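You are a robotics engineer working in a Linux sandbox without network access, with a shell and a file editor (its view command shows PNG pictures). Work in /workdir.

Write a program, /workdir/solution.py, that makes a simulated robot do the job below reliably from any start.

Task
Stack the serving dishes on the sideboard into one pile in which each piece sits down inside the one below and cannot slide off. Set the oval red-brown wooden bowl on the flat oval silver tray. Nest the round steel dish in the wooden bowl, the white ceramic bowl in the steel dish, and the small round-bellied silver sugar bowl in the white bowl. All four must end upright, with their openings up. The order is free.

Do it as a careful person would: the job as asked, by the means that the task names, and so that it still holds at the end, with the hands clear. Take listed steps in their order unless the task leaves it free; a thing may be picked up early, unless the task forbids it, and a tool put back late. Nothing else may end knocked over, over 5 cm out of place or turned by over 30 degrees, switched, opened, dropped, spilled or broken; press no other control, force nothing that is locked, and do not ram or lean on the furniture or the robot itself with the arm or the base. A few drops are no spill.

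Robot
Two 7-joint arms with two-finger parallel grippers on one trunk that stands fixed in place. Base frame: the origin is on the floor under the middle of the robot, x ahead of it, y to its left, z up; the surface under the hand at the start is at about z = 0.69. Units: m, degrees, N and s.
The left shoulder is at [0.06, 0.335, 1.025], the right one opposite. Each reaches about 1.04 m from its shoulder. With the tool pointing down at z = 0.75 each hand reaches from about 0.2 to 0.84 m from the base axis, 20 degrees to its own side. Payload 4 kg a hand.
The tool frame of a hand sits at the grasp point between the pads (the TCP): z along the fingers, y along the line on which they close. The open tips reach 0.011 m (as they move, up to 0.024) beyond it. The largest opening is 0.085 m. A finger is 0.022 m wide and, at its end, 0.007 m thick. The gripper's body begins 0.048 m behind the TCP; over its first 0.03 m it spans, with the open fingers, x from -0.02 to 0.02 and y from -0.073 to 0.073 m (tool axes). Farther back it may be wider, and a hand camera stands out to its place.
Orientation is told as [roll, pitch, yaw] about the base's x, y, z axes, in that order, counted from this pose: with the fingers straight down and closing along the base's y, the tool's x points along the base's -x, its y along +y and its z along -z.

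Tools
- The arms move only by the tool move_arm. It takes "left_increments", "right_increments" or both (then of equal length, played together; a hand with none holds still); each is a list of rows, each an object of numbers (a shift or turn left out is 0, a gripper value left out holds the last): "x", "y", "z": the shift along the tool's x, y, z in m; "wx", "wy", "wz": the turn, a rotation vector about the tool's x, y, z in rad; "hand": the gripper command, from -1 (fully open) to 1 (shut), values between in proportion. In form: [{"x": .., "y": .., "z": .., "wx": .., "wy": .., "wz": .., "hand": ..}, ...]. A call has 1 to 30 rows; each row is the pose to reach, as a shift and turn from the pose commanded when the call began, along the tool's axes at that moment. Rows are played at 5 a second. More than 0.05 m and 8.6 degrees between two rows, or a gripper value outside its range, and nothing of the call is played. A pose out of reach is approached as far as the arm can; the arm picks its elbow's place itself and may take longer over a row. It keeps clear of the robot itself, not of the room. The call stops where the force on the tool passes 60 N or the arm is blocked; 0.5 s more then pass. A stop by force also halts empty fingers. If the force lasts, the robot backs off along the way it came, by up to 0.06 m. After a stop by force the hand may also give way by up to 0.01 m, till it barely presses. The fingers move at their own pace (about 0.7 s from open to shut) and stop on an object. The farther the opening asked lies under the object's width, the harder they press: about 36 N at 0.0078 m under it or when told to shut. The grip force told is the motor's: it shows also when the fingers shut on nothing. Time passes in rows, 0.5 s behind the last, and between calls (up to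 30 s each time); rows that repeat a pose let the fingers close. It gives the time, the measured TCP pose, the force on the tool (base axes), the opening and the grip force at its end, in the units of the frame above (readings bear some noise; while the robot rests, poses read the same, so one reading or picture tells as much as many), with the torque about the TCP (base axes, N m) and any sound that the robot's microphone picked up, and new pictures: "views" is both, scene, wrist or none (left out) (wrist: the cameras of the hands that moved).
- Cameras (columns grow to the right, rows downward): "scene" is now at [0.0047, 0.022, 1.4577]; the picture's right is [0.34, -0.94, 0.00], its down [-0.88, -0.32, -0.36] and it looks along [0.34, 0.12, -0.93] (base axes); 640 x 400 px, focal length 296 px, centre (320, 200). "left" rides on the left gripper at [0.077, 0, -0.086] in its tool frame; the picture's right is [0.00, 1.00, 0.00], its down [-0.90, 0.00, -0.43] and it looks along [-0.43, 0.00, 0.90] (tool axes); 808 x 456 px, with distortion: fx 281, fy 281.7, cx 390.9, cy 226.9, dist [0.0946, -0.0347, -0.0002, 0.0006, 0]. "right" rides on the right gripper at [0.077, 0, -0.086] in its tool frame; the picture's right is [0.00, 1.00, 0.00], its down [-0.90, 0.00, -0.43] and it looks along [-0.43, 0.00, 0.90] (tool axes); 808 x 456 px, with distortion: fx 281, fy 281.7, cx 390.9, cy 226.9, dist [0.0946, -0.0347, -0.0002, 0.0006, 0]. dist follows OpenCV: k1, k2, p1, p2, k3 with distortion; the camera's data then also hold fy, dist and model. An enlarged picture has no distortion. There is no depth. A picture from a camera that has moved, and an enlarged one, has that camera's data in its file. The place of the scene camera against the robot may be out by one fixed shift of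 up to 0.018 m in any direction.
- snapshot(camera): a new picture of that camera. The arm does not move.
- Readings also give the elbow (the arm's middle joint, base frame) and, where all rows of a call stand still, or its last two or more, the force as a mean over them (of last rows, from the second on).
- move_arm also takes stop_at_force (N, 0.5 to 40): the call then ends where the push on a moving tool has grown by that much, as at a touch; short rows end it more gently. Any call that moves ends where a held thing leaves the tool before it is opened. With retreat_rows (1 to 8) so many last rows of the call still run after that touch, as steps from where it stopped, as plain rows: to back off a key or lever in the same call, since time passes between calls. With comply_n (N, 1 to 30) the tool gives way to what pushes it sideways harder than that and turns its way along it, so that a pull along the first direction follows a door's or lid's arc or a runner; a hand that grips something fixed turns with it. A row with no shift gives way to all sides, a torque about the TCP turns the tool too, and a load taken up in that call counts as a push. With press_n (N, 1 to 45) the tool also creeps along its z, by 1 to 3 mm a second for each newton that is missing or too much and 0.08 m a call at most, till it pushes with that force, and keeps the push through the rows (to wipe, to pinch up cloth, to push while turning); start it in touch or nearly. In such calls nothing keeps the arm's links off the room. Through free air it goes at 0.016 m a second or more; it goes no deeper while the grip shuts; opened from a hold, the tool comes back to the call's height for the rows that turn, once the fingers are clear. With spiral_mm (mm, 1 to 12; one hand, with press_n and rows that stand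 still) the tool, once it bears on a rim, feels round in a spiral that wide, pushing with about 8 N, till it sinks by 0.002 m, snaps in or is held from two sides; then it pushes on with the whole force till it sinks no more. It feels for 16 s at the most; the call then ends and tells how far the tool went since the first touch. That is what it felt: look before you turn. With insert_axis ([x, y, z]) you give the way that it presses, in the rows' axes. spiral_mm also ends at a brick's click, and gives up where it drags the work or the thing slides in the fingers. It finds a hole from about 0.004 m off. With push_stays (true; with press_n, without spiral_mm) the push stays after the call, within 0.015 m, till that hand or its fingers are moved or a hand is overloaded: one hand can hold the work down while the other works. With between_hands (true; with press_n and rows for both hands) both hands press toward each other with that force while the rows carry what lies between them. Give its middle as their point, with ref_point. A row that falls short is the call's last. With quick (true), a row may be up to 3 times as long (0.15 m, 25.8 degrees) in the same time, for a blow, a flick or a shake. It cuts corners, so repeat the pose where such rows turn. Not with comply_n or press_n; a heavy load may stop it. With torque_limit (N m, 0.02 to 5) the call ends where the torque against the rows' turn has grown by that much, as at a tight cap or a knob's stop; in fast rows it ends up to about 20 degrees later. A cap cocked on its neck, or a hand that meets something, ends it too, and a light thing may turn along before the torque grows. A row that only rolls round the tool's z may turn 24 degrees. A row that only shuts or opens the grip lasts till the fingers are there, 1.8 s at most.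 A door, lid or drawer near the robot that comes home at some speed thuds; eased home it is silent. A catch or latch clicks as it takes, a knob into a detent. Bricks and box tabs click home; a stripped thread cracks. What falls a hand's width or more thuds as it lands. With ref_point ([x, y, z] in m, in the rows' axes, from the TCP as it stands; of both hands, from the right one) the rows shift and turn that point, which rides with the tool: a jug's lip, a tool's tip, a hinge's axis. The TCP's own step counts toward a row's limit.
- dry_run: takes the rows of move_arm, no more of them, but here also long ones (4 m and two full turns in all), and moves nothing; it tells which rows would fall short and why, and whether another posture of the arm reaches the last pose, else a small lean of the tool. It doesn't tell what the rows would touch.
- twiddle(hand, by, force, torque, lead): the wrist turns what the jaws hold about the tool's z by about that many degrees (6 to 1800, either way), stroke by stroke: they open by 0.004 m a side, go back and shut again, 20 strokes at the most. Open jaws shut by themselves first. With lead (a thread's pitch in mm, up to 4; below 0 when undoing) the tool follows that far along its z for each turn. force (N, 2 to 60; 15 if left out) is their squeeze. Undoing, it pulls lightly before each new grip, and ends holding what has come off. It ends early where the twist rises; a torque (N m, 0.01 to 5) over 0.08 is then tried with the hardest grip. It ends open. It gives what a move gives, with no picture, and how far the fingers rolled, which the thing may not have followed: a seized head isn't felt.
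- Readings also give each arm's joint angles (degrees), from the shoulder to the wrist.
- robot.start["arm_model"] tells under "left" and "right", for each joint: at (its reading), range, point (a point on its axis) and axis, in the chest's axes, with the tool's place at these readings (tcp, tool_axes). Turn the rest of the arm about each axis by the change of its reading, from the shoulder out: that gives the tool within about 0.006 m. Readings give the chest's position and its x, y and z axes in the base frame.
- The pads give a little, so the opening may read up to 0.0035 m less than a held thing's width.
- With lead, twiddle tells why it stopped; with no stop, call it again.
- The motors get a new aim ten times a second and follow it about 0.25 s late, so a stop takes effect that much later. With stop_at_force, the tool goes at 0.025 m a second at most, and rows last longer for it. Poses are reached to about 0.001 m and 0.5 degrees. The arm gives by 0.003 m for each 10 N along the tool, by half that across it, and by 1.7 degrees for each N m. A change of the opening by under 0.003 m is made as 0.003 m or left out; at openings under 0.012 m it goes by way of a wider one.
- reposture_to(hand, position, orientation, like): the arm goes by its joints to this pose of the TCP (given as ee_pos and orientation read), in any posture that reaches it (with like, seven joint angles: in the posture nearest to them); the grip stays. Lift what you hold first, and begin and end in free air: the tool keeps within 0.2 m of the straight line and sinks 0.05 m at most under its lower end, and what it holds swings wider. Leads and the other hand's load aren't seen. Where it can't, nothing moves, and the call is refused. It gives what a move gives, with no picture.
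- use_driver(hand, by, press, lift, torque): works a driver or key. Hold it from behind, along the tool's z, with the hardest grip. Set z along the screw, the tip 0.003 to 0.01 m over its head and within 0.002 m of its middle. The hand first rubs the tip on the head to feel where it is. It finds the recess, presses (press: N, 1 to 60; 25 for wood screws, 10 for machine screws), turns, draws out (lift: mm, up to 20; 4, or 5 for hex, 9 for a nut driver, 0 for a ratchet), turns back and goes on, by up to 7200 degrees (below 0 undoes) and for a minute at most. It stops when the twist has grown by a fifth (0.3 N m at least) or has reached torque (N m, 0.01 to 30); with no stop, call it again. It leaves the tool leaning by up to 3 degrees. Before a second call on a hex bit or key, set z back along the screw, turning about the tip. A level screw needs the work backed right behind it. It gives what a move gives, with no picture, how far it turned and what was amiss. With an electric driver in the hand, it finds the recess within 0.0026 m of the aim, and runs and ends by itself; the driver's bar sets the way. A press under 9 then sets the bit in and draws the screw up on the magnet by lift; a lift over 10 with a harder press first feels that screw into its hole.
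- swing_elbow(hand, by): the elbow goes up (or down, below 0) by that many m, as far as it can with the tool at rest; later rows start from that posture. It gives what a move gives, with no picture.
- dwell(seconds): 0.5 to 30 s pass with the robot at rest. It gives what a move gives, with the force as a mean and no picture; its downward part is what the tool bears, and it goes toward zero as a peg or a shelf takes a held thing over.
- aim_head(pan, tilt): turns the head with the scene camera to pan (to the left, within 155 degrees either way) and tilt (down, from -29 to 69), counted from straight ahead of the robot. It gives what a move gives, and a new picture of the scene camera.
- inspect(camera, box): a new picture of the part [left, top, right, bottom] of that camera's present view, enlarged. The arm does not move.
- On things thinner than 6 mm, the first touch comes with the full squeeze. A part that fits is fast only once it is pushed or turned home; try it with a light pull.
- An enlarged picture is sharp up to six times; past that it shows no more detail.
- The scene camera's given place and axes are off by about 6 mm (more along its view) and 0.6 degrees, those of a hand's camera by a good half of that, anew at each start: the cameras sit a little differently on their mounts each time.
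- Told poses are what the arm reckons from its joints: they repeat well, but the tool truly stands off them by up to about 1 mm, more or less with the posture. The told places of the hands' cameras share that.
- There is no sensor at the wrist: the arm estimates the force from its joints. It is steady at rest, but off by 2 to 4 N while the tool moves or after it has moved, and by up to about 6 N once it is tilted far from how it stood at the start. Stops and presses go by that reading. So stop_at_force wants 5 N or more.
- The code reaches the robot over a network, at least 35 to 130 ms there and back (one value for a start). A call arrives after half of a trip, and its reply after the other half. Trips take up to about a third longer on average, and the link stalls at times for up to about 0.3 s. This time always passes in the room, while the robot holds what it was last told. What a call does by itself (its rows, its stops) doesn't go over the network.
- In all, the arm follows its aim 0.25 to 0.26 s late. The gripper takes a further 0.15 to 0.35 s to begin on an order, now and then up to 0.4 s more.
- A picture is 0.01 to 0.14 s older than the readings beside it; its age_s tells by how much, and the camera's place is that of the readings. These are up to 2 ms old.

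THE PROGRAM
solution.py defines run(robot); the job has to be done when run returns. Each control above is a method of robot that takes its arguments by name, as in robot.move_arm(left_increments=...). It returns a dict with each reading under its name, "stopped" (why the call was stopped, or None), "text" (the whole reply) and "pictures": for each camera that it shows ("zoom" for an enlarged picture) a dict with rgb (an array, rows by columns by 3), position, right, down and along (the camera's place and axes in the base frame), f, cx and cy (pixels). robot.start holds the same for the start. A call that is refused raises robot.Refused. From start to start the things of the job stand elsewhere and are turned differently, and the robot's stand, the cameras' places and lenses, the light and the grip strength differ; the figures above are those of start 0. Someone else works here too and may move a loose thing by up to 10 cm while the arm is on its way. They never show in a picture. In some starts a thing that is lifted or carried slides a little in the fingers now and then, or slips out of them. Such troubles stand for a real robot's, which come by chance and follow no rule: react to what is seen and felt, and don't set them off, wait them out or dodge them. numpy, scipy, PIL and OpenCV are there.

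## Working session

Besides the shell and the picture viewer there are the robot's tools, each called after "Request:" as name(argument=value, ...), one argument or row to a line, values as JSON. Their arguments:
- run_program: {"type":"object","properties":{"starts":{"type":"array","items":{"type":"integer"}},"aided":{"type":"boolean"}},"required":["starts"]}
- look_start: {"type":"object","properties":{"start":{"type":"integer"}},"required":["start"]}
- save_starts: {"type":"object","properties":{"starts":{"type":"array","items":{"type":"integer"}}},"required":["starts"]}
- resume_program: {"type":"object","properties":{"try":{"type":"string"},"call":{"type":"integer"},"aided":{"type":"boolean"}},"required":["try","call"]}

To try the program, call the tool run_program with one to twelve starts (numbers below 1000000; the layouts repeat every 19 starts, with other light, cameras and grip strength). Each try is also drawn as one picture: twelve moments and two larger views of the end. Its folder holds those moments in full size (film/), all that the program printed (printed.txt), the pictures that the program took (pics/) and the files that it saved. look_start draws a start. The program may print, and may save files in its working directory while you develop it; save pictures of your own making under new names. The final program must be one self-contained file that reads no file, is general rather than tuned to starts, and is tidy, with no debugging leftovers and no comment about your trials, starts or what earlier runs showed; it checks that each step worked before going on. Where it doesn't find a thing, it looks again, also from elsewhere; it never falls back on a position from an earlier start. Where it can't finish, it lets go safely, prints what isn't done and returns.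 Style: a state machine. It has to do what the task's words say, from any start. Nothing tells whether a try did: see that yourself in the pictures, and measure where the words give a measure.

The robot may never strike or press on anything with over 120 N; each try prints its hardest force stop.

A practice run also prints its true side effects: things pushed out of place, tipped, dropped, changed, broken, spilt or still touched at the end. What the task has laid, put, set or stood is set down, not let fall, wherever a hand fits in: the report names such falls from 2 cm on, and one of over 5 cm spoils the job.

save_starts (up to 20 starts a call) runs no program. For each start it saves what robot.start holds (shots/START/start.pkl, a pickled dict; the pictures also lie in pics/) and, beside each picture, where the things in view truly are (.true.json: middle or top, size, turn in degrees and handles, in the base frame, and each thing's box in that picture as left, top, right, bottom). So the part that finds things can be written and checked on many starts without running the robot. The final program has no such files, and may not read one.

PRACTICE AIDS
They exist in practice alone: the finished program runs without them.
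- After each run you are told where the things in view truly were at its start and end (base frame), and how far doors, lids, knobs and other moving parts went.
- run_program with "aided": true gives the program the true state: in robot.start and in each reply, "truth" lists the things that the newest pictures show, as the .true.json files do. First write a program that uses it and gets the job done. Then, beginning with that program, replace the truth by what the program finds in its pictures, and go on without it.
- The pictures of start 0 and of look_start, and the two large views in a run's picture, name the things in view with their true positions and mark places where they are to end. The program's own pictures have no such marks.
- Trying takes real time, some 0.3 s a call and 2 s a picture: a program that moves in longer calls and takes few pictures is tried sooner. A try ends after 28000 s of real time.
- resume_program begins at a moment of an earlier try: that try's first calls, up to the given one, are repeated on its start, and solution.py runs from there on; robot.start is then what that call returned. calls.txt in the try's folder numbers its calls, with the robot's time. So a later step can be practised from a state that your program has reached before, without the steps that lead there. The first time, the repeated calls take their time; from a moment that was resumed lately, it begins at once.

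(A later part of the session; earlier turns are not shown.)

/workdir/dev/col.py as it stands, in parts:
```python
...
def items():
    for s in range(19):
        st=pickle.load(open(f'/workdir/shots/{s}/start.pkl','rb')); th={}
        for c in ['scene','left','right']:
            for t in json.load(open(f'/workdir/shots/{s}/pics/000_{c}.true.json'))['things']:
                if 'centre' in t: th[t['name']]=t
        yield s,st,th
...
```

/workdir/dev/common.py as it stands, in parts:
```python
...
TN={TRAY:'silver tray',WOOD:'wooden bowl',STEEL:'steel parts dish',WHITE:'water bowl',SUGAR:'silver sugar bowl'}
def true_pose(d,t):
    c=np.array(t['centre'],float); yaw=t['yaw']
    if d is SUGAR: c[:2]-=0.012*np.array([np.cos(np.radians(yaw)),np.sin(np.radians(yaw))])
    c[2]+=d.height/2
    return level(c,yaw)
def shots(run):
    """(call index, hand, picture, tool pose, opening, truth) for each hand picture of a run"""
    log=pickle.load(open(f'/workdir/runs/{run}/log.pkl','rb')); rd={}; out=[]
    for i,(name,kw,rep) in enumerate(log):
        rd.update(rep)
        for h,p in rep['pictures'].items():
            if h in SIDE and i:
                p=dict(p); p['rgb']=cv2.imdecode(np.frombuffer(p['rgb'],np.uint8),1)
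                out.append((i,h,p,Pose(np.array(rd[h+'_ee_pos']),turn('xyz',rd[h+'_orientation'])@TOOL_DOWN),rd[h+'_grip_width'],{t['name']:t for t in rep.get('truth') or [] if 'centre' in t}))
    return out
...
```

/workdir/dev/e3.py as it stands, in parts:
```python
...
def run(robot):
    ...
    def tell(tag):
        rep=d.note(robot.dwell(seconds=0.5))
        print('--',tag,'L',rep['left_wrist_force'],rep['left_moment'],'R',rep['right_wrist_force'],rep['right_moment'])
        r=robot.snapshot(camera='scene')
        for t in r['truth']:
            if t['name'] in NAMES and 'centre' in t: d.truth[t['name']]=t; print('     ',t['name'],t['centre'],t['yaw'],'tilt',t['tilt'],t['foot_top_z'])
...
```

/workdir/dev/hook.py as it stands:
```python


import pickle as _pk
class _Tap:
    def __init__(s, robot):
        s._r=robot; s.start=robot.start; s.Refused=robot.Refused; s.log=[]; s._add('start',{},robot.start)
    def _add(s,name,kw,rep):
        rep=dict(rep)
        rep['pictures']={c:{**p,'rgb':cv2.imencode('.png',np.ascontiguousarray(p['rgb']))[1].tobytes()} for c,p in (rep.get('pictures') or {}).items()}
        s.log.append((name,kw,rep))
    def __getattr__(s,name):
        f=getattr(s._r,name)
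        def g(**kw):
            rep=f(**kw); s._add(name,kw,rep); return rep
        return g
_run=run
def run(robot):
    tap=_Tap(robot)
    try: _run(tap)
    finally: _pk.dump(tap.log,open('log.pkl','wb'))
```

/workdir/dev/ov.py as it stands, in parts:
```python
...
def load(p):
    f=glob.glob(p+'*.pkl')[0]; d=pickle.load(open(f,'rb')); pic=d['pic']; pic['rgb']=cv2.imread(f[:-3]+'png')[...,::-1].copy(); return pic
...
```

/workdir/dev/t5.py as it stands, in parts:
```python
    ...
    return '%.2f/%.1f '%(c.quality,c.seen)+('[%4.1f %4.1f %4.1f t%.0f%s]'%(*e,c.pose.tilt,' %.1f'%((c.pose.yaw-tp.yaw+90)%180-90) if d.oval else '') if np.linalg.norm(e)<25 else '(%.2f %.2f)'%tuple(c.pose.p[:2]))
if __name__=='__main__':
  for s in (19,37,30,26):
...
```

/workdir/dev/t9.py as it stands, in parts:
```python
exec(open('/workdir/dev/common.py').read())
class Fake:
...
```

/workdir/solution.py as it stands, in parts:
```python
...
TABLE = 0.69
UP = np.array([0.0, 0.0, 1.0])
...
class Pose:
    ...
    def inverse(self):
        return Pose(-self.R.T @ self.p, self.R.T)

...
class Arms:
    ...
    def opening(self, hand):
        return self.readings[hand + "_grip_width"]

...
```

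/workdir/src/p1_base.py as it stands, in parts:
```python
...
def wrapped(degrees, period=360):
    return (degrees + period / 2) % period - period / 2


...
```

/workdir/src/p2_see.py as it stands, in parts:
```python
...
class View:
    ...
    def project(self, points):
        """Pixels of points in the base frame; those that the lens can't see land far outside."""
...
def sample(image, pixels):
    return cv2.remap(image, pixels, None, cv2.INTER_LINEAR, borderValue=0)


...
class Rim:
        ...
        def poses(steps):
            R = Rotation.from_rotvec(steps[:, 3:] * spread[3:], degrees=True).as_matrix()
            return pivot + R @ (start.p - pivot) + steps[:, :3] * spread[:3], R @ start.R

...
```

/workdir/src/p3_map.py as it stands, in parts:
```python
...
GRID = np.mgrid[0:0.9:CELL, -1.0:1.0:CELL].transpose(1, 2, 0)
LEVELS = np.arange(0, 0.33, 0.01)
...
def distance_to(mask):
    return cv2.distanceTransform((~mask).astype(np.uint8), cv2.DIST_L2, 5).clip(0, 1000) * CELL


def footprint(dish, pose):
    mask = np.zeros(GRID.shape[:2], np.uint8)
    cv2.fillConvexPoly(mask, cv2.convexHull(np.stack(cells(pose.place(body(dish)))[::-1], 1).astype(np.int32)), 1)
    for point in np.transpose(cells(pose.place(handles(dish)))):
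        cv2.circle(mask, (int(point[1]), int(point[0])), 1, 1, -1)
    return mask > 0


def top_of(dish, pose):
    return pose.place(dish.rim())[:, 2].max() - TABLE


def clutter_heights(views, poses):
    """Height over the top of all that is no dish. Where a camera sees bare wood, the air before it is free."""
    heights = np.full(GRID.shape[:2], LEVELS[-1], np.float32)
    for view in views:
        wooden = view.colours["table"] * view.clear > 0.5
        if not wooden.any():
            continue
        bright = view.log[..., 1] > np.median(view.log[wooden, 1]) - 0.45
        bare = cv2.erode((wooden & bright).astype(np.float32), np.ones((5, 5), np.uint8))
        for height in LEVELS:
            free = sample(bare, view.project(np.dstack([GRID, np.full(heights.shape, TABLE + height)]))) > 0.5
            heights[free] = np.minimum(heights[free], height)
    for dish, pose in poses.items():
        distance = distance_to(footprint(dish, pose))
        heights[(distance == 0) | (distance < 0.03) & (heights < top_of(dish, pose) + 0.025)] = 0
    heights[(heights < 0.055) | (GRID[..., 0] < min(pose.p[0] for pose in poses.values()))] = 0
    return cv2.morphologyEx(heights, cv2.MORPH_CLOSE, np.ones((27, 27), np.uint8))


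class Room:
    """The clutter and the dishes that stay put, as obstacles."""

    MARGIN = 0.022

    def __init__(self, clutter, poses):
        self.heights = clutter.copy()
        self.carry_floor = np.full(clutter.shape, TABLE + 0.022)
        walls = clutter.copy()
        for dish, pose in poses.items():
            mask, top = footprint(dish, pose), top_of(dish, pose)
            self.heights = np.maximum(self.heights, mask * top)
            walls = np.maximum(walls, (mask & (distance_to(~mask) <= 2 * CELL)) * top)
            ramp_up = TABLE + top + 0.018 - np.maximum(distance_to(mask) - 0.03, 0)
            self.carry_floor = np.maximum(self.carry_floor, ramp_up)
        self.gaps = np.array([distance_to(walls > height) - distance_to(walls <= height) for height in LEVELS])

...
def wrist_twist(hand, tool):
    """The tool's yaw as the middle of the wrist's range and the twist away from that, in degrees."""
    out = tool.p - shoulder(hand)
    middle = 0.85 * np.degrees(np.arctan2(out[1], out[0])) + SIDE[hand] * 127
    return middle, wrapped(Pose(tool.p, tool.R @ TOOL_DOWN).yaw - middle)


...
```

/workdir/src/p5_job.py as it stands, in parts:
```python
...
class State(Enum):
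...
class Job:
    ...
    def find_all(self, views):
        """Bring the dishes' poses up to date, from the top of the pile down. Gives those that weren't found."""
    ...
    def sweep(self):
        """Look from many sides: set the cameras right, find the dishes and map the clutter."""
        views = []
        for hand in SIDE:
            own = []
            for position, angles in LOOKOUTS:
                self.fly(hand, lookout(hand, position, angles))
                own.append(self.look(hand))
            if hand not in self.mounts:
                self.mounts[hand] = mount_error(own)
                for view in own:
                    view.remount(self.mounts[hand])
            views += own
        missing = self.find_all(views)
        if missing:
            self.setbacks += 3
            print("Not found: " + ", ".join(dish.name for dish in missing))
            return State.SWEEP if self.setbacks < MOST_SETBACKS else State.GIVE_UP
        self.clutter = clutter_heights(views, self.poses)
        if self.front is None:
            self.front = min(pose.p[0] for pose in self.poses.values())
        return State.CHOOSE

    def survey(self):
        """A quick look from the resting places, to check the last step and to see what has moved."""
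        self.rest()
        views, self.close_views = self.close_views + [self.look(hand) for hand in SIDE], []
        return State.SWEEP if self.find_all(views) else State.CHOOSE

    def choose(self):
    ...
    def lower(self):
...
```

View /workdir/dev/a.png

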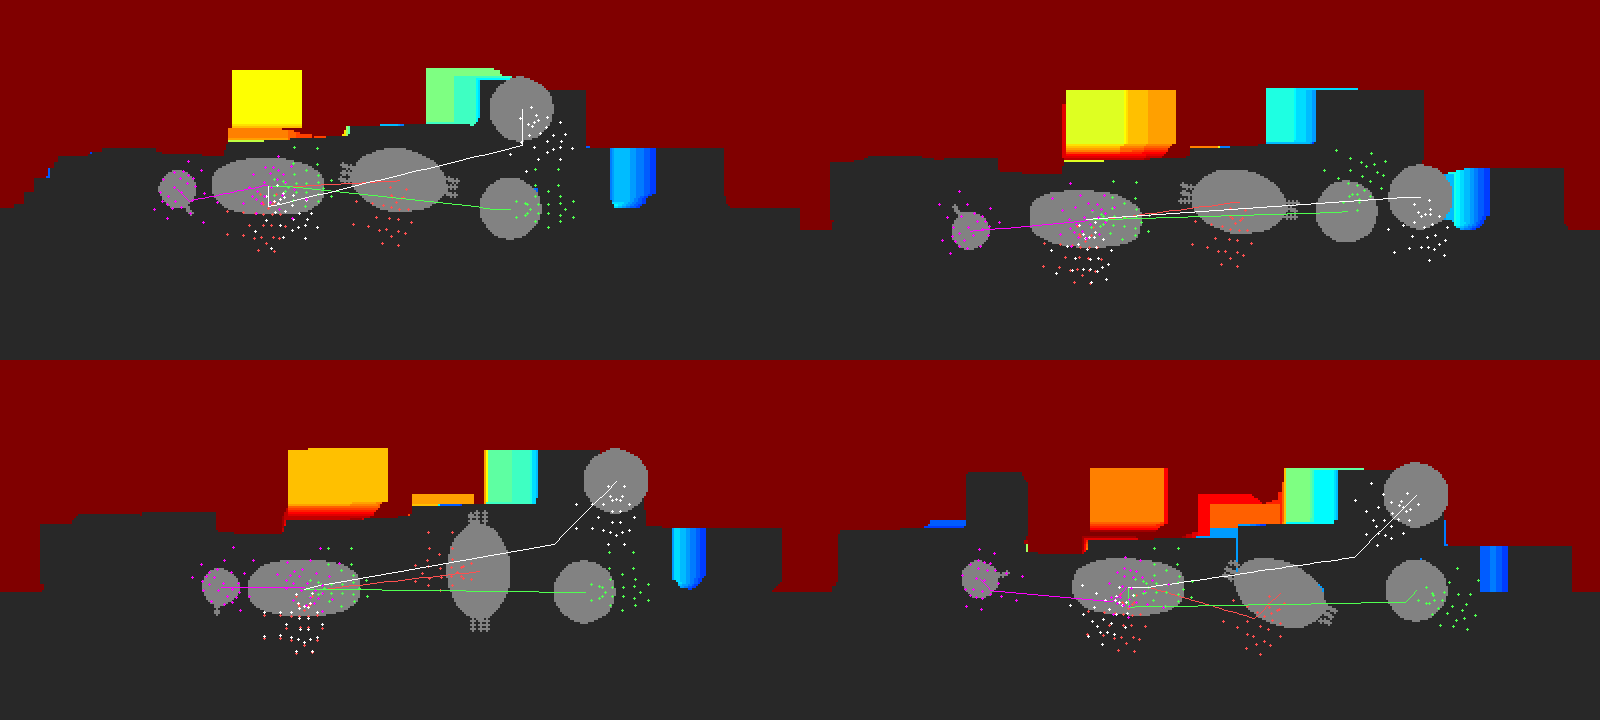

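```bash
cd /workdir; python3 - <<'E'
s=open('/workdir/src/p3_map.py').read()
a=s.index('def clutter_heights'); b=s.index('class Room')
s=s[:a]+'''def carve(heights, views, poses):
    """Lower the bounds on the clutter's height: where a camera sees bare wood, the air before it is free."""
    for view in views:
        wooden = view.colours["table"] * view.clear > 0.5
        if not wooden.any():
            continue
        bright = view.log[..., 1] > np.median(view.log[wooden, 1]) - 0.45
        bare = cv2.erode((wooden & bright).astype(np.float32), np.ones((5, 5), np.uint8))
        for height in LEVELS:
            free = sample(bare, view.project(np.dstack([GRID, np.full(heights.shape, TABLE + height)]))) > 0.5
            heights[free] = np.minimum(heights[free], height)
    for dish, pose in poses.items():
        distance = distance_to(footprint(dish, pose))
        heights[(distance == 0) | (distance < 0.04) & (heights < top_of(dish, pose) + 0.025)] = 0
    heights[(heights < 0.055) | (GRID[..., 0] < min(pose.p[0] for pose in poses.values()))] = 0


'''+s[b:]
s=s.replace('''        self.heights = clutter.copy()
        self.carry_floor = np.full(clutter.shape, TABLE + 0.022)
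        walls = clutter.copy()
''','''        self.heights = walls = cv2.morphologyEx(clutter, cv2.MORPH_CLOSE, np.ones((27, 27), np.uint8))
        self.carry_floor = np.full(clutter.shape, TABLE + 0.022)
''')
open('/workdir/src/p3_map.py','w').write(s)
s=open('/workdir/src/p5_job.py').read()
s=s.replace('''        self.clutter = clutter_heights(views, self.poses)
''','''        self.clutter[:] = LEVELS[-1]
        carve(self.clutter, views, self.poses)
''')
s=s.replace('''        return State.SWEEP if self.find_all(views) else State.CHOOSE
''','''        if self.find_all(views):
            return State.SWEEP
        carve(self.clutter, views, self.poses)
        return State.CHOOSE
''')
open('/workdir/src/p5_job.py','w').write(s)
E
cat > dev/build.sh <<'E'
#!/bin/bash
cd /workdir; cat src/p[1-5]_*.py > solution.py; [ "$1" = final ] || cat dev/hook.py >> solution.py; python3 -c "import ast;ast.parse(open('/workdir/solution.py').read())"; wc -l solution.py
E
chmod +x dev/build.sh; dev/build.sh
cat > dev/replay.py <<'E'
"""replay.py RUN [-v]: replays a run's replies through the present code and traces it against the truth."""
exec(open('/workdir/dev/common.py').read())
class Diverged(BaseException): pass
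class Replay:
    class Refused(Exception): pass
    def __init__(s,run):
        s.log=pickle.load(open(f'/workdir/runs/{run}/log.pkl','rb')); s.i=0; s.truth={}; s.t=0; s.start=s.dec(s.log[0][2])
    def dec(s,rep):
        rep=dict(rep); rep['pictures']={c:{**p,'rgb':cv2.imdecode(np.frombuffer(p['rgb'],np.uint8),1)} for c,p in rep['pictures'].items()}
        s.t=rep.get('t',s.t)
        for t in rep.get('truth') or []:
            if 'centre' in t:
                o=s.truth.get(t['name']); s.truth[t['name']]=t
                if o and t['name'] not in s.busy and np.linalg.norm(np.subtract(o['centre'],t['centre']))>0.006: print('      ** moved',t['name'],o['centre'],'->',t['centre'],'yaw',o.get('yaw'),t.get('yaw'),'tilt',t.get('tilt'),'call',s.i)
        if rep.get('stopped'): print('      !! call',s.i,rep['stopped'][:110])
        return rep
    busy=()
    def __getattr__(s,name):
        def g(**kw):
            s.i+=1
            while name!='dry_run' and s.i<len(s.log) and s.log[s.i][0]=='dry_run': s.i+=1
            if s.i>=len(s.log) or s.log[s.i][0]!=name or kw.get('camera')!=s.log[s.i][1].get('camera'): raise Diverged(f'{s.i} {name}')
            rep=s.dec(s.log[s.i][2])
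            if name=='dry_run' and 'short' in rep['text']: print('      dry:',rep['text'][:150])
            return rep
        return g
def tpose(d,t):
    return true_pose(d,t)
def errtxt(d,s,R):
    t=R.truth.get(TN[d]); p=s.pose
    if not t: return '?'
    tp=true_pose(d,t); c=p.p-p.R[:,2]*d.height/2+UP*d.height/2; e=(c-tp.p)*1000
    return 'q%.2f/%.1f e[%.0f %.0f %.0f] t%.0f/%s'%(s.quality,s.seen,*e,p.tilt,t.get('tilt'))+(' y%.0f'%wrapped(p.yaw-tp.yaw,180) if d.oval else '')
def trace(run,level_=1,on=None):
    R=Replay(run); j=Job(R); out=[]
    ref0=Rim.refine; set0=Job.settled; depth=[0]
    def ref(s,*a,**k):
        r=ref0(s,*a,**k)
        if not depth[0]: out.append('HELD '+errtxt(s.dish,r,R)); on and on('held',R,j,s,r)
        return r
    def sett(s,rim,start):
        depth[0]+=1; r=set0(s,rim,start); depth[0]-=1
        e=errtxt(rim.dish,r,R); t=R.truth.get(TN[rim.dish])
        if t and np.linalg.norm(r.pose.p-true_pose(rim.dish,t).p)>0.03:
            if r.quality>0.85: out.append('%s FALSE q%.2f/%.1f'%(rim.dish.name[:5],r.quality,r.seen))
        else: out.append(rim.dish.name[:5].replace('silve','tray')+' '+e)
        on and on('settled',R,j,rim,r)
        return r
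    Rim.refine=ref; Job.settled=sett
    st=State.GET_READY
    try:
        while st is not State.END:
            i0=R.i; out.clear(); R.busy=(TN[j.errand.dish],) if j.errand and st.name in('GRIP','CARRY','LOWER','RELEASE') else ()
            nx=getattr(j,st.name.lower())()
            e=j.errand
            if st.name=='CHOOSE' and e and nx.name=='REACH': out.append('%s %s->%s yaw %.0f->%.0f'%(e.hand,e.dish.name,e.base and e.base.name,sum(wrist_twist(e.hand,j.poses[e.dish]@e.held.inverse())),sum(wrist_twist(e.hand,e.target@e.held.inverse()))))
            if st.name in('GRIP','LOWER'): out.append('w %.4f F %s'%(j.arms.opening(e.hand),j.arms.readings[e.hand+'_wrist_force']))
            if level_ and (out or level_>1): print('%3d %3.0fs %-7s'%(R.i,R.t,st.name),' | '.join(dict.fromkeys(out)))
            st=nx
    except Diverged as e: print('diverged at',e,st.name,' | '.join(out))
    finally: Rim.refine=ref0; Job.settled=set0
    return R,j
if __name__=='__main__':
    for r in sys.argv[1:]: print('==',r); trace(r)
E
```

```text
1013 solution.py
```

Request:
run_program(
  starts=[19],
  aided=true,
)

```text
start 19: the program ran to its end; ended at 580 s after 432 calls; force stops 0; side effects: none; picture: runs/007_start19/film.png
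truly, at the start (base frame, m): wooden bowl middle [0.444, 0.001, 0.719], turned -98.0 degrees; silver tray middle [0.431, 0.326, 0.695], turned -92.0 degrees; steel parts dish middle [0.375, -0.277, 0.711], turned -81.0 degrees; wooden bowl top [0.444, 0.001, 0.698], turned -98.0 degrees; water bowl middle [0.622, -0.306, 0.719], turned 88.0 degrees; parts dish top [0.375, -0.277, 0.704], turned -81.0 degrees; silver sugar bowl middle [0.415, 0.549, 0.729], turned -150.0 degrees; water bowl top [0.622, -0.306, 0.695], turned 88.0 degrees; sealed napkin carton middle [0.588, 0.235, 0.764], turned -87.0 degrees; napkin stand middle [0.588, 0.24, 0.767], turned -87.0 degrees; pepper shaker middle [0.602, -0.181, 0.734], turned -90.0 degrees; top left small parts cabinet drawer middle [0.609, -0.525, 0.938], slid to 0.0 (shut 0.0, open 0.125); salt shaker middle [0.614, -0.131, 0.734], turned -90.0 degrees; second left small parts cabinet drawer middle [0.609, -0.525, 0.865], slid to 0.0 (shut 0.0, open 0.125); candle lantern middle [0.65, 0.003, 0.792], turned -86.0 degrees; pillar candle middle [0.65, 0.003, 0.751], turned -90.0 degrees
truly, at the end (base frame, m): wooden bowl middle [0.388, 0.001, 0.719], turned -98.0 degrees; silver tray middle [0.431, 0.326, 0.695], turned -92.0 degrees; steel parts dish middle [0.375, -0.277, 0.711], turned -81.0 degrees; wooden bowl top [0.388, 0.001, 0.698], turned -98.0 degrees; water bowl middle [0.622, -0.306, 0.719], turned 88.0 degrees; parts dish top [0.375, -0.277, 0.704], turned -81.0 degrees; silver sugar bowl middle [0.415, 0.549, 0.729], turned -150.0 degrees; water bowl top [0.622, -0.306, 0.695], turned 88.0 degrees; top left small parts cabinet drawer middle [0.609, -0.525, 0.938], slid to 0.0 (shut 0.0, open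 0.125); moth sticker middle [0.365, 0.145, 0.691], its own corners [[0.36, 0.191, 0.69], [0.32, 0.133, 0.69], [0.369, 0.099, 0.69], [0.409, 0.156, 0.69]], 100% lying open; sealed napkin carton middle [0.588, 0.235, 0.764], turned -87.0 degrees; second left small parts cabinet drawer middle [0.609, -0.525, 0.865], slid to 0.0 (shut 0.0, open 0.125); loudspeaker middle [0.599, 0.514, 0.825], turned -93.0 degrees
truly, parts that move: top left small parts cabinet drawer slides from 0 (shut) to 125 (open) mm: 0 at the start, 0 to 0 on the way, 0 at the end; second left small parts cabinet drawer slides from 0 (shut) to 125 (open) mm: 0 at the start, 0 to 0 on the way, 0 at the end; top second small parts cabinet drawer slides from 0 (shut) to 125 (open) mm: 0 at the start, 0 to 0 on the way, 0 at the end; third left small parts cabinet drawer slides from 0 (shut) to 125 (open) mm: 0 at the start, 0 to 0 on the way, 0 at the end; speaker volume knob turns from 0 (shut) to 270 (open) degrees: 0 at the start, 0 to 0 on the way, 0 at the end; second second small parts cabinet drawer slides from 0 (shut) to 125 (open) mm: 0 at the start, 0 to 0 on the way, 0 at the end; top third small parts cabinet drawer slides from 0 (shut) to 125 (open) mm: 0 at the start, 0 to 0 on the way, 0 at the end; second third small parts cabinet drawer slides from 0 (shut) to 125 (open) mm: 0 at the start, 0 to 0 on the way, 0 at the end
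Not done: the wooden bowl doesn't sit in the silver tray.
Not done: the steel dish doesn't sit in the wooden bowl.
Not done: the white bowl doesn't sit in the steel dish.
Not done: the sugar bowl doesn't sit in the white bowl.
```

```bash
cd /workdir; wc -l src/*; head -20 runs/007_start19/printed.txt; sed -n 1,400p runs/007_start19/calls.txt | cut -c1-150 | sed -n '30,62p'; python3 - <<'E'
import pickle
L=pickle.load(open('/workdir/runs/007_start19/log.pkl','rb'))
for i,(n,k,r) in enumerate(L[:70]):
    if n=='dry_run': print(i,len(list(k.values())[0]),r['text'][:300])
E
```

```text
  127 src/p1_base.py
  251 src/p2_see.py
  181 src/p3_map.py
   63 src/p4_arms.py
  371 src/p5_job.py
  993 total
Not done: the wooden bowl doesn't sit in the silver tray.
Not done: the steel dish doesn't sit in the wooden bowl.
Not done: the white bowl doesn't sit in the steel dish.
Not done: the sugar bowl doesn't sit in the white bowl.
30 63.5 s move_arm
31 65.5 s move_arm
32 70.4 s move_arm
33 70.5 s snapshot
34 74.6 s move_arm
35 74.7 s snapshot
36 76.9 s move_arm
37 78.3 s move_arm
38 78.4 s snapshot
39 78.6 s snapshot
40 80.3 s move_arm
41 80.5 s snapshot
42 80.7 s snapshot
43 84.4 s move_arm
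44 86.0 s move_arm
45 88.4 s move_arm
46 88.5 s snapshot
47 88.7 s snapshot
48 93.6 s move_arm
49 95.8 s move_arm
50 97.0 s move_arm
51 97.2 s snapshot
52 97.4 s snapshot
53 99.6 s dry_run
54 99.8 s dry_run
55 99.9 s dry_run
56 100.0 s dry_run
57 100.1 s dry_run
58 100.2 s dry_run
59 100.3 s dry_run
60 100.5 s dry_run
61 101.1 s dry_run
62 102.4 s move_arm
25 30 right hand would fall short: row 24, 25, 26, 27, 28, 29, 30 (row 24: the arm would meet the other arm; short by 0.02 m and 0.0 degrees; no clear posture reaches the last pose from here; it does with the tool turned by [14.0, 0.0, 4.0] degrees about the base axes)
26 30 left hand would fall short: row 26, 30 (row 26: joint 4 at its end (1 is at the shoulder); short by 0.009 m and 0.0 degrees; no clear posture reaches the last pose from here; it does with the tool turned by [-14.0, 0.0, -4.0] degrees about the base axes)
27 30 right hand would fall short: row 23, 24, 25, 26, 27, 28, 29, 30 (row 23: the arm would meet the other arm; short by 0.015 m and 0.0 degrees; no clear posture reaches the last pose from here; it does with the tool turned by [0.0, -15.0, 0.0] degrees about the base axes)
28 30 left hand would fall short: row 25, 26, 27, 28, 29, 30 (row 25: joint 3, 4 at its end (1 is at the shoulder); short by 0.013 m and 1.0 degrees; no clear posture reaches the last pose from here; it does with the tool turned by [0.0, 15.0, 0.0] degrees about the base axes)
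29 30 every row is in reach
53 30 right hand would fall short: row 22, 23, 24, 25, 26, 27, 28, 29, 30 (row 22: the arm would meet the other arm; short by 0.012 m and 1.0 degrees; no clear posture reaches the last pose from here; it does with the tool turned by [14.0, 0.0, 4.0] degrees about the base axes)
54 30 right hand would fall short: row 22, 23, 24, 25, 26, 27, 28, 29, 30 (row 22: the arm would meet the other arm; short by 0.03 m and 17.0 degrees; no clear posture reaches the last pose from here; it does with the tool turned by [0.0, -15.0, 0.0] degrees about the base axes)
55 30 left hand would fall short: row 19, 20, 21, 22, 23, 24, 25, 26, 30 (row 19: joint 4 at its end (1 is at the shoulder); short by 0.012 m and 1.0 degrees; no clear posture reaches the last pose from here; it does with the tool turned by [-14.0, 0.0, -4.0] degrees about the base axes)
56 30 right hand would fall short: row 20, 21, 22, 23, 24, 25, 26, 27, 28, 29, 30 (row 20: the arm would meet the other arm; short by 0.004 m and 0.0 degrees; no clear posture reaches the last pose from here; it does with the tool turned by [0.0, -15.0, 0.0] degrees about the base axes)
57 30 right hand would fall short: row 9, 10, 11, 12, 13, 14, 26, 27, 28, 29, 30 (row 9: joint 6, 7 at its end (1 is at the shoulder); short by 0.013 m and 7.0 degrees; no clear posture reaches the last pose from here; it does with the tool turned by [14.0, 0.0, 4.0] degrees about the base axes)
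58 30 left hand would fall short: row 24, 25, 26, 27, 28, 30 (row 24: joint 4 at its end (1 is at the shoulder); short by 0.015 m and 15.0 degrees; no clear posture reaches the last pose from here; it does with the tool turned by [1.0, 15.0, 0.0] degrees about the base axes)
59 30 left hand would fall short: row 25, 26, 27, 28, 29, 30 (row 25: joint 4 at its end (1 is at the shoulder); short by 0.022 m and 7.0 degrees; no clear posture reaches the last pose from here; it does with the tool turned by [-14.0, 0.0, -4.0] degrees about the base axes)
60 30 left hand would fall short: row 25, 26, 27, 28, 30 (row 25: joint 4 at its end (1 is at the shoulder); short by 0.011 m and 10.0 degrees; no clear posture reaches the last pose from here; it does with the tool turned by [1.0, 15.0, 0.0] degrees about the base axes)
61 30 every row is in reach
```

```bash
cd /workdir && ls && wc -l src/* && cat src/p1_base.py src/p2_see.py
```

```text
dev
pics
runs
shots
solution.py
src
start0
  127 src/p1_base.py
  251 src/p2_see.py
  181 src/p3_map.py
   63 src/p4_arms.py
  371 src/p5_job.py
  993 total
"""Stack the serving dishes: tray, wooden bowl, steel dish, white bowl, sugar bowl.

The hand cameras find each dish by fitting its rim to the pictures. A state machine then
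builds the pile from the bottom up, one dish at a time, and checks every step.
"""
from dataclasses import dataclass, replace
from enum import Enum, auto
from itertools import combinations, product

import cv2
import numpy as np
from scipy.spatial.transform import Rotation

TABLE = 0.69
UP = np.array([0.0, 0.0, 1.0])
TOOL_DOWN = np.diag([-1.0, 1.0, -1.0])
SIDE = {"left": 1.0, "right": -1.0}
FULL_OPENING = 0.085
TIP = 0.024  # shut fingertips beyond the TCP
WRIST = 0.31  # middle of the wrist behind the TCP


# ---------------------------------------------------------------- dishes and poses

@dataclass(frozen=True)
class Dish:
    name: str
    colour: str
    a: float  # outer half axes of the rim
    b: float
    height: float
    wall: float
    foot: float  # size of the foot as a share of the rim's
    seat: float = 0.0  # height of the rim over the rim of the dish below, when nested
    lean: float = 0.0  # outward lean of fingers that pinch the wall, in degrees
    depth: float = 0.0  # how far the fingertips go below the rim
    belly: float = 0.0  # radius of a ball-shaped belly
    handle: float = 0.0  # how far a handle or a pair of tabs reaches from the middle
    squareness: float = 2.0  # exponent of the rim's outline

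    @property
    def oval(self):
        return self.a != self.b

    def rim(self, grow=0.0, count=48):
        points = ring(1, 1, 0, count)
        points /= np.linalg.norm(points, self.squareness, axis=1, keepdims=True)
        return points * (self.a + grow, self.b + grow, 0)


TRAY = Dish("silver tray", "metal", 0.138, 0.068, 0.011, 0.005, 0.9, squareness=2.7)
WOOD = Dish("wooden bowl", "red", 0.118, 0.0775, 0.058, 0.005, 0.6, 0.050, 15, 0.020, handle=0.143)
STEEL = Dish("steel dish", "metal", 0.0755, 0.0755, 0.042, 0.003, 0.88, 0.008, 13, 0.022)
WHITE = Dish("white bowl", "white", 0.0785, 0.0785, 0.059, 0.004, 0.55, 0.031, 8, 0.017)
SUGAR = Dish("sugar bowl", "metal", 0.037, 0.037, 0.077, 0.004, 0.7, 0.024, 0, 0.015, belly=0.0445, handle=0.069)
PILE = (TRAY, WOOD, STEEL, WHITE, SUGAR)


@dataclass(frozen=True)
class Pose:
    """A place and three axes. For a dish: the middle of its rim, with z out of the opening."""
    p: np.ndarray
    R: np.ndarray

    def __matmul__(self, other):
        return Pose(self.p + self.R @ other.p, self.R @ other.R)

    def inverse(self):
        return Pose(-self.R.T @ self.p, self.R.T)

    def shifted(self, by):
        return Pose(self.p + by, self.R)

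    def place(self, points):
        return points @ self.R.T + self.p

    @property
    def yaw(self):
        return np.degrees(np.arctan2(self.R[1, 0], self.R[0, 0]))

    @property
    def tilt(self):
        return np.degrees(np.arccos(np.clip(self.R[2, 2], -1, 1)))


def turn(axes, degrees):
    return Rotation.from_euler(axes, degrees, degrees=True).as_matrix()


def wrapped(degrees, period=360):
    return (degrees + period / 2) % period - period / 2


def between(first, last, share):
    change = Rotation.from_matrix(last.R @ first.R.T).as_rotvec()
    return Pose(first.p + share * (last.p - first.p), Rotation.from_rotvec(share * change).as_matrix() @ first.R)


def apart(first, last):
    """Distance (m) and angle (degrees) between two poses."""
    return np.linalg.norm(last.p - first.p), np.degrees(Rotation.from_matrix(last.R @ first.R.T).magnitude())


def level(p, yaw=0.0):
    return Pose(np.asarray(p, float), turn("z", yaw))


def ring(a, b, z=0.0, count=48):
    t = np.linspace(0, 2 * np.pi, count, endpoint=False)
    return np.c_[a * np.cos(t), b * np.sin(t), np.full(count, z)]


def body(dish, count=24):
    """Points on the outside of a dish, in its own frame."""
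    middle = (dish.belly, dish.belly) if dish.belly else np.array([dish.a, dish.b]) * (3 + dish.foot) / 4
    return np.vstack([dish.rim(0, count), ring(*middle, -dish.height / 2, count),
                      ring(dish.a * dish.foot, dish.b * dish.foot, -dish.height, count)])


def handles(dish):
    """Points along a dish's handle, which lies on its x axis, or on its two tabs."""
    if not dish.handle:
        return np.zeros((0, 3))
    reach = np.linspace(max(dish.a, dish.belly) + 0.006, dish.handle, 3)
    if dish.oval:
        return np.array([[s * x, y, -0.004] for s in (1, -1) for x in reach for y in (-0.018, 0, 0.018)])
    return np.array([[x, 0, z] for x in reach for z in (-0.015, -0.035)])


# ---------------------------------------------------------------- seeing

def ramp(value, zero, one):
    return np.clip((value - zero) / (one - zero), 0, 1)


class View:
    """One picture of a hand camera, with its colour classes and edges."""

    def __init__(self, picture, hidden_by):
        self.origin = np.array(picture["position"], float)
        self.axes = np.array([picture["right"], picture["down"], picture["along"]], float)
        self.focal = np.array([picture["f"], picture.get("fy", picture["f"])], np.float32)
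        self.centre = np.array([picture["cx"], picture["cy"]], np.float32)
        self.dist = [float(k) for k in picture.get("dist", [0] * 5)]
        self.log = np.log(cv2.GaussianBlur(picture["rgb"].astype(np.float32), (0, 0), 0.7) + 12)
        r, g, b = cv2.split(cv2.GaussianBlur(self.log, (0, 0), 1.0))
        red, yellow = r - g, g - b
        self.colours = {
            "table": ramp(yellow, 0.55, 0.8) * ramp(red, 0.62, 0.52),
            "red": ramp(red, 0.38, 0.52) * ramp(red - yellow, -0.35, -0.1),
            "metal": ramp(yellow, 0.8, 0.6) * ramp(red, 0.42, 0.3) * ramp(g, 2.9, 3.4),
            "white": ramp(red + yellow, 0.5, 0.3) * ramp(g, 4.3, 4.8),
        }
        self.edges = [self.edge_field(blur) for blur in (0.6, 2.0)]
        self.clear = np.ones(g.shape, np.float32)
        for points in hidden_by:
            self.clear *= 1 - self.outline(points, 6)

    def edge_field(self, blur):
        """Edge direction as a double angle; its length is near 1 on the crest of an edge."""
        smooth = cv2.GaussianBlur(self.log, (0, 0), blur)
        gx, gy = (cv2.Scharr(smooth, -1, *order, scale=1 / 32) for order in ((1, 0), (0, 1)))
        xx, yy, xy = ((first * second).sum(2) for first, second in ((gx, gx), (gy, gy), (gx, gy)))
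        strength = np.sqrt(xx + yy) + 1e-6
        crest = cv2.dilate(strength, np.ones((5, 5), np.uint8)) + 0.03 / (1 + blur)
        return np.dstack([xx - yy, 2 * xy]) / (strength * crest)[..., None]

    def project(self, points):
        """Pixels of points in the base frame; those that the lens can't see land far outside."""
        local = ((points - self.origin) @ self.axes.T).astype(np.float32)
        depth = np.maximum(local[..., 2], 1e-3)
        x, y = local[..., 0] / depth, local[..., 1] / depth
        k1, k2, p1, p2, k3 = self.dist
        r2 = np.minimum(x * x + y * y, 3.0)
        gain = 1 + r2 * (k1 + r2 * (k2 + r2 * k3))
        bent = np.stack([x * gain + 2 * p1 * x * y + p2 * (r2 + 2 * x * x),
                         y * gain + p1 * (r2 + 2 * y * y) + 2 * p2 * x * y], -1)
        return np.clip(bent * self.focal + self.centre, -4000, 4000)

    def remount(self, mount):
        """Correct the camera's place by a shift and a turn along its own axes."""
        self.origin = self.origin + mount[:3] @ self.axes
        self.axes = Rotation.from_rotvec(mount[3:]).as_matrix().T @ self.axes

    def features(self):
        """Rays in the camera's axes, and descriptors, of distinct spots in the picture."""
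        grey = np.clip((self.log.mean(2) - 2.5) * 80, 0, 255).astype(np.uint8)
        spots, descriptors = cv2.SIFT_create(2000, contrastThreshold=0.02).detectAndCompute(
            cv2.createCLAHE(2.0, (6, 4)).apply(grey), self.clear.astype(np.uint8))
        if len(spots) < 2:
            return None
        bent = (np.array([spot.pt for spot in spots]) - 0.25 - self.centre) / self.focal
        flat = cv2.undistortPoints(bent[:, None], np.eye(3), np.array(self.dist))[:, 0]
        rays = np.c_[flat, np.ones(len(flat))]
        return rays / np.linalg.norm(rays, axis=1, keepdims=True), descriptors

    def outline(self, points, margin):
        """Mask of what a convex body covers in the picture."""
        mask = np.zeros(self.log.shape[:2], np.uint8)
        ahead = points[(points - self.origin) @ self.axes[2] > 0.01]
        if len(ahead) > 2:
            cv2.fillConvexPoly(mask, cv2.convexHull(self.project(ahead).round().astype(np.int32)), 1)
        return cv2.dilate(mask, np.ones((2 * margin + 1,) * 2, np.uint8))


def sample(image, pixels):
    return cv2.remap(image, pixels, None, cv2.INTER_LINEAR, borderValue=0)


def mount_error(views):
    """How one camera truly sits on its mount: rays to the same spot from two views must meet."""
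    found = [(view, *features) for view in views if (features := view.features())]
    pairs = []
    for (first, rays1, described1), (second, rays2, described2) in combinations(found, 2):
        matches = [(m.queryIdx, m.trainIdx) for m, runner_up in cv2.BFMatcher().knnMatch(described1, described2, k=2)
                   if m.distance < 0.8 * runner_up.distance]
        if matches:
            i, j = np.transpose(matches)
            pairs.append((first, second, rays1[i], rays2[j]))
    if not pairs:
        return np.zeros(6)

    def misses(mount):
        R = Rotation.from_rotvec(mount[3:]).as_matrix()
        parts = []
        for first, second, rays1, rays2 in pairs:
            base = second.origin - first.origin + mount[:3] @ (second.axes - first.axes)
            rays1, rays2 = rays1 @ R.T @ first.axes, rays2 @ R.T @ second.axes
            normal1, normal2 = np.cross(base, rays1), np.cross(base, rays2)
            parts.append((normal1 * rays2).sum(1) / np.sqrt((normal1 ** 2 + normal2 ** 2).sum(1)) * first.focal[0])
        return np.concatenate(parts)

    doubt = np.array([0.0025] * 3 + [0.005] * 3)
    miss = misses(np.zeros(6))
    slope = np.stack([misses(step) - miss for step in np.diag(doubt)], 1)
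    x = np.zeros(6)
    for tolerance in np.geomspace(3, 0.6, 25):
        weight = np.exp(-0.5 * ((miss + slope @ x) / tolerance) ** 2) / (3 * tolerance ** 2)
        x = -np.linalg.solve(slope.T @ (slope * weight[:, None]) + np.eye(6), slope.T @ (weight * miss))
    return x * doubt


def box(xs, ys, zs):
    return np.array([[x, y, z] for x in xs for y in ys for z in zs])


def finger_parts(opening):
    """Convex parts of the hand that its own camera sees, in the tool frame."""
    half = opening / 2
    parts = [box((-0.02, 0.02), (-0.03, 0.03), (-0.1, -0.062))]
    for s in (1, -1):
        parts.append(box((-0.012, 0.012), (s * half, s * (half + 0.01)), (-0.03, TIP - 0.15 * opening)))
        parts.append(np.vstack([box((-0.016, 0.016), (s * half, s * (half + 0.027)), (-0.03,)),
                                box((-0.018, 0.018), (s * 0.4 * half, s * 0.065), (-0.07,))]))
    return parts


class Rim:
    """Rates poses of one dish against some views, leaving out what other things hide."""

    def __init__(self, dish, views, hidden_by=()):
        self.dish, self.views, self.clear = dish, views, []
        for view in views:
            clear = view.clear.copy()
            for points in hidden_by:
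                clear *= 1 - view.outline(points, 2)
            self.clear.append(clear)
        self.outer, self.inner, self.outside = dish.rim(), dish.rim(-dish.wall), dish.rim(0.008, 24)
        self.inside = np.vstack([0.87 * dish.rim(0, 20), 0.5 * dish.rim(0, 8)])

    def belly_outline(self, view, p, R, grow, count):
        middle = p - R[..., 2] * (self.dish.height / 2 - 0.0015)
        ray = middle - view.origin
        distance = np.linalg.norm(ray, axis=1, keepdims=True)
        across = np.cross(ray, view.axes[0])
        across /= np.linalg.norm(across, axis=1, keepdims=True)
        radius = self.dish.belly / np.sqrt(np.maximum(1 - (self.dish.belly / distance) ** 2, 0.1)) + grow
        plane = np.stack([across, np.cross(ray / distance, across)], 1) * radius[:, None]
        return view.project(middle[:, None] + ring(1, 1, 0, count)[:, :2] @ plane)

    def rate(self, p, R, coarse):
        """Per pose, the evidence for it and the number of whole rims that the views show."""
        evidence, seen = np.zeros(len(p)), np.zeros(len(p))
        for view, clear in zip(self.views, self.clear):
            def pixels(points):
                return view.project(points @ R.transpose(0, 2, 1) + p[:, None])

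            def on_edge(px):
                dx, dy = np.moveaxis(np.roll(px, 1, 1) - np.roll(px, -1, 1), 2, 0)
                field = sample(view.edges[coarse], px)
                along = field[..., 0] * (dy * dy - dx * dx) - field[..., 1] * 2 * dx * dy
                return (along / (dx * dx + dy * dy + 1e-6) * sample(clear, px)).mean(1)

            def coloured(px):
                return ((sample(view.colours[self.dish.colour], px) - 0.5) * sample(clear, px)).mean(1)

            outer = pixels(self.outer)
            seen += sample(clear, outer).mean(1)
            evidence += coloured(pixels(self.inside))
            if self.dish.belly:
                evidence += 0.5 * (on_edge(outer) + on_edge(self.belly_outline(view, p, R, 0, 48)))
                evidence -= 0.5 * coloured(self.belly_outline(view, p, R, 0.008, 24))
            else:
                evidence += on_edge(outer) - 0.5 * coloured(pixels(self.outside))
            if not coarse:
                evidence += 0.4 * on_edge(pixels(self.inner))
        return evidence, seen

    def refine(self, start, spread, pivot=None, rounds=12, count=500):
        """Best pose near start; spread is the doubt about its shift (m) and turn (degrees)."""
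        pivot = start.p if pivot is None else pivot
        spread = np.asarray(spread, float)
        rng = np.random.default_rng(0)

        def poses(steps):
            R = Rotation.from_rotvec(steps[:, 3:] * spread[3:], degrees=True).as_matrix()
            return pivot + R @ (start.p - pivot) + steps[:, :3] * spread[:3], R @ start.R

        mean, root = np.zeros(6), np.eye(6)
        for done in range(rounds):
            steps = mean + rng.standard_normal((count, 6)) @ root.T
            evidence, seen = self.rate(*poses(steps), done < rounds // 3)
            merit = evidence / max(np.median(seen), 1) - 0.01 * (steps ** 2).sum(1)
            best = steps[np.argsort(-merit)[:count // 12]]
            root = np.linalg.cholesky((best - mean).T @ (best - mean) / len(best) + 1e-5 * np.eye(6))
            mean = best.mean(0)
        p, R = poses(mean[None])
        evidence, seen = self.rate(p, R, False)
        pose = Pose(p[0], R[0])
        if not self.dish.oval:
            pose = Pose(pose.p, pose.R @ turn("z", -(start.inverse() @ pose).yaw))
        return Sighting(pose, evidence[0] / max(seen[0], 0.3), seen[0])

    def face_handle(self, pose):
        """The pose turned so that its x axis lies along the handle, which stands out from what is beside it."""
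        turned = [pose @ level(np.zeros(3), yaw) for yaw in range(0, 360, 3)]
        spoke = np.array([[0.052, 0, -0.011], [0.058, 0, -0.012], [0.064, 0, -0.017], [0.066, 0, -0.025]])
        contrast, seen = 0, 0.5
        for view, clear in zip(self.views, self.clear):
            lines = [view.project(np.array([each.place(spoke + (0, side, 0)) for each in turned]))
                     for side in (0, -0.008, 0.008)]
            middle, left, right = (sample(view.log, px) for px in lines)
            visible = np.min([sample(clear, px) for px in lines], 0)
            ridge = np.sqrt(np.maximum(((middle - left) * (middle - right)).sum(2), 0))
            contrast += (np.minimum(ridge, 0.6) * visible).mean(1)
            seen += visible.mean(1)
        return turned[np.argmax(contrast / seen)]

    def search(self, height, low, high, keep=3):
        """The likeliest level poses with the rim at this height, between two corners (x, y)."""
        dish = self.dish
        step = dish.b / 8
        xy = np.mgrid[low[0]:high[0]:step, low[1]:high[1]:step].reshape(2, -1).T
        p = np.c_[xy, np.full(len(xy), height)]
        within, around = ring(0.8 * dish.b, 0.8 * dish.b, 0, 8), ring(dish.a + 0.02, dish.a + 0.02, 0, 8)
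        tint = np.zeros(len(p))
        for view, clear in zip(self.views, self.clear):
            colour = (view.colours[dish.colour] - 0.5) * clear
            for part in np.array_split(np.arange(len(p)), 1 + len(p) // 20000):
                tint[part] += sample(colour, view.project(p[part, None] + within)).sum(1)
                tint[part] -= 0.5 * sample(colour, view.project(p[part, None] + around)).sum(1)
        p = p[np.argsort(-tint)[:1500]]
        yaws = np.arange(0, 180, 10) if dish.oval else [0]
        ratings = [self.rate(p, turn("z", yaw)[None], True) for yaw in yaws]
        merit = np.array([evidence / (seen + 0.5) for evidence, seen in ratings])
        found = []
        for _ in range(keep):
            i, j = np.unravel_index(merit.argmax(), merit.shape)
            found.append(level(p[j], yaws[i]))
            merit[:, np.linalg.norm(p - p[j], axis=1) < 0.6 * dish.b] = -9
        return found


@dataclass(frozen=True)
class Sighting:
    pose: Pose
    quality: float
    seen: float
```

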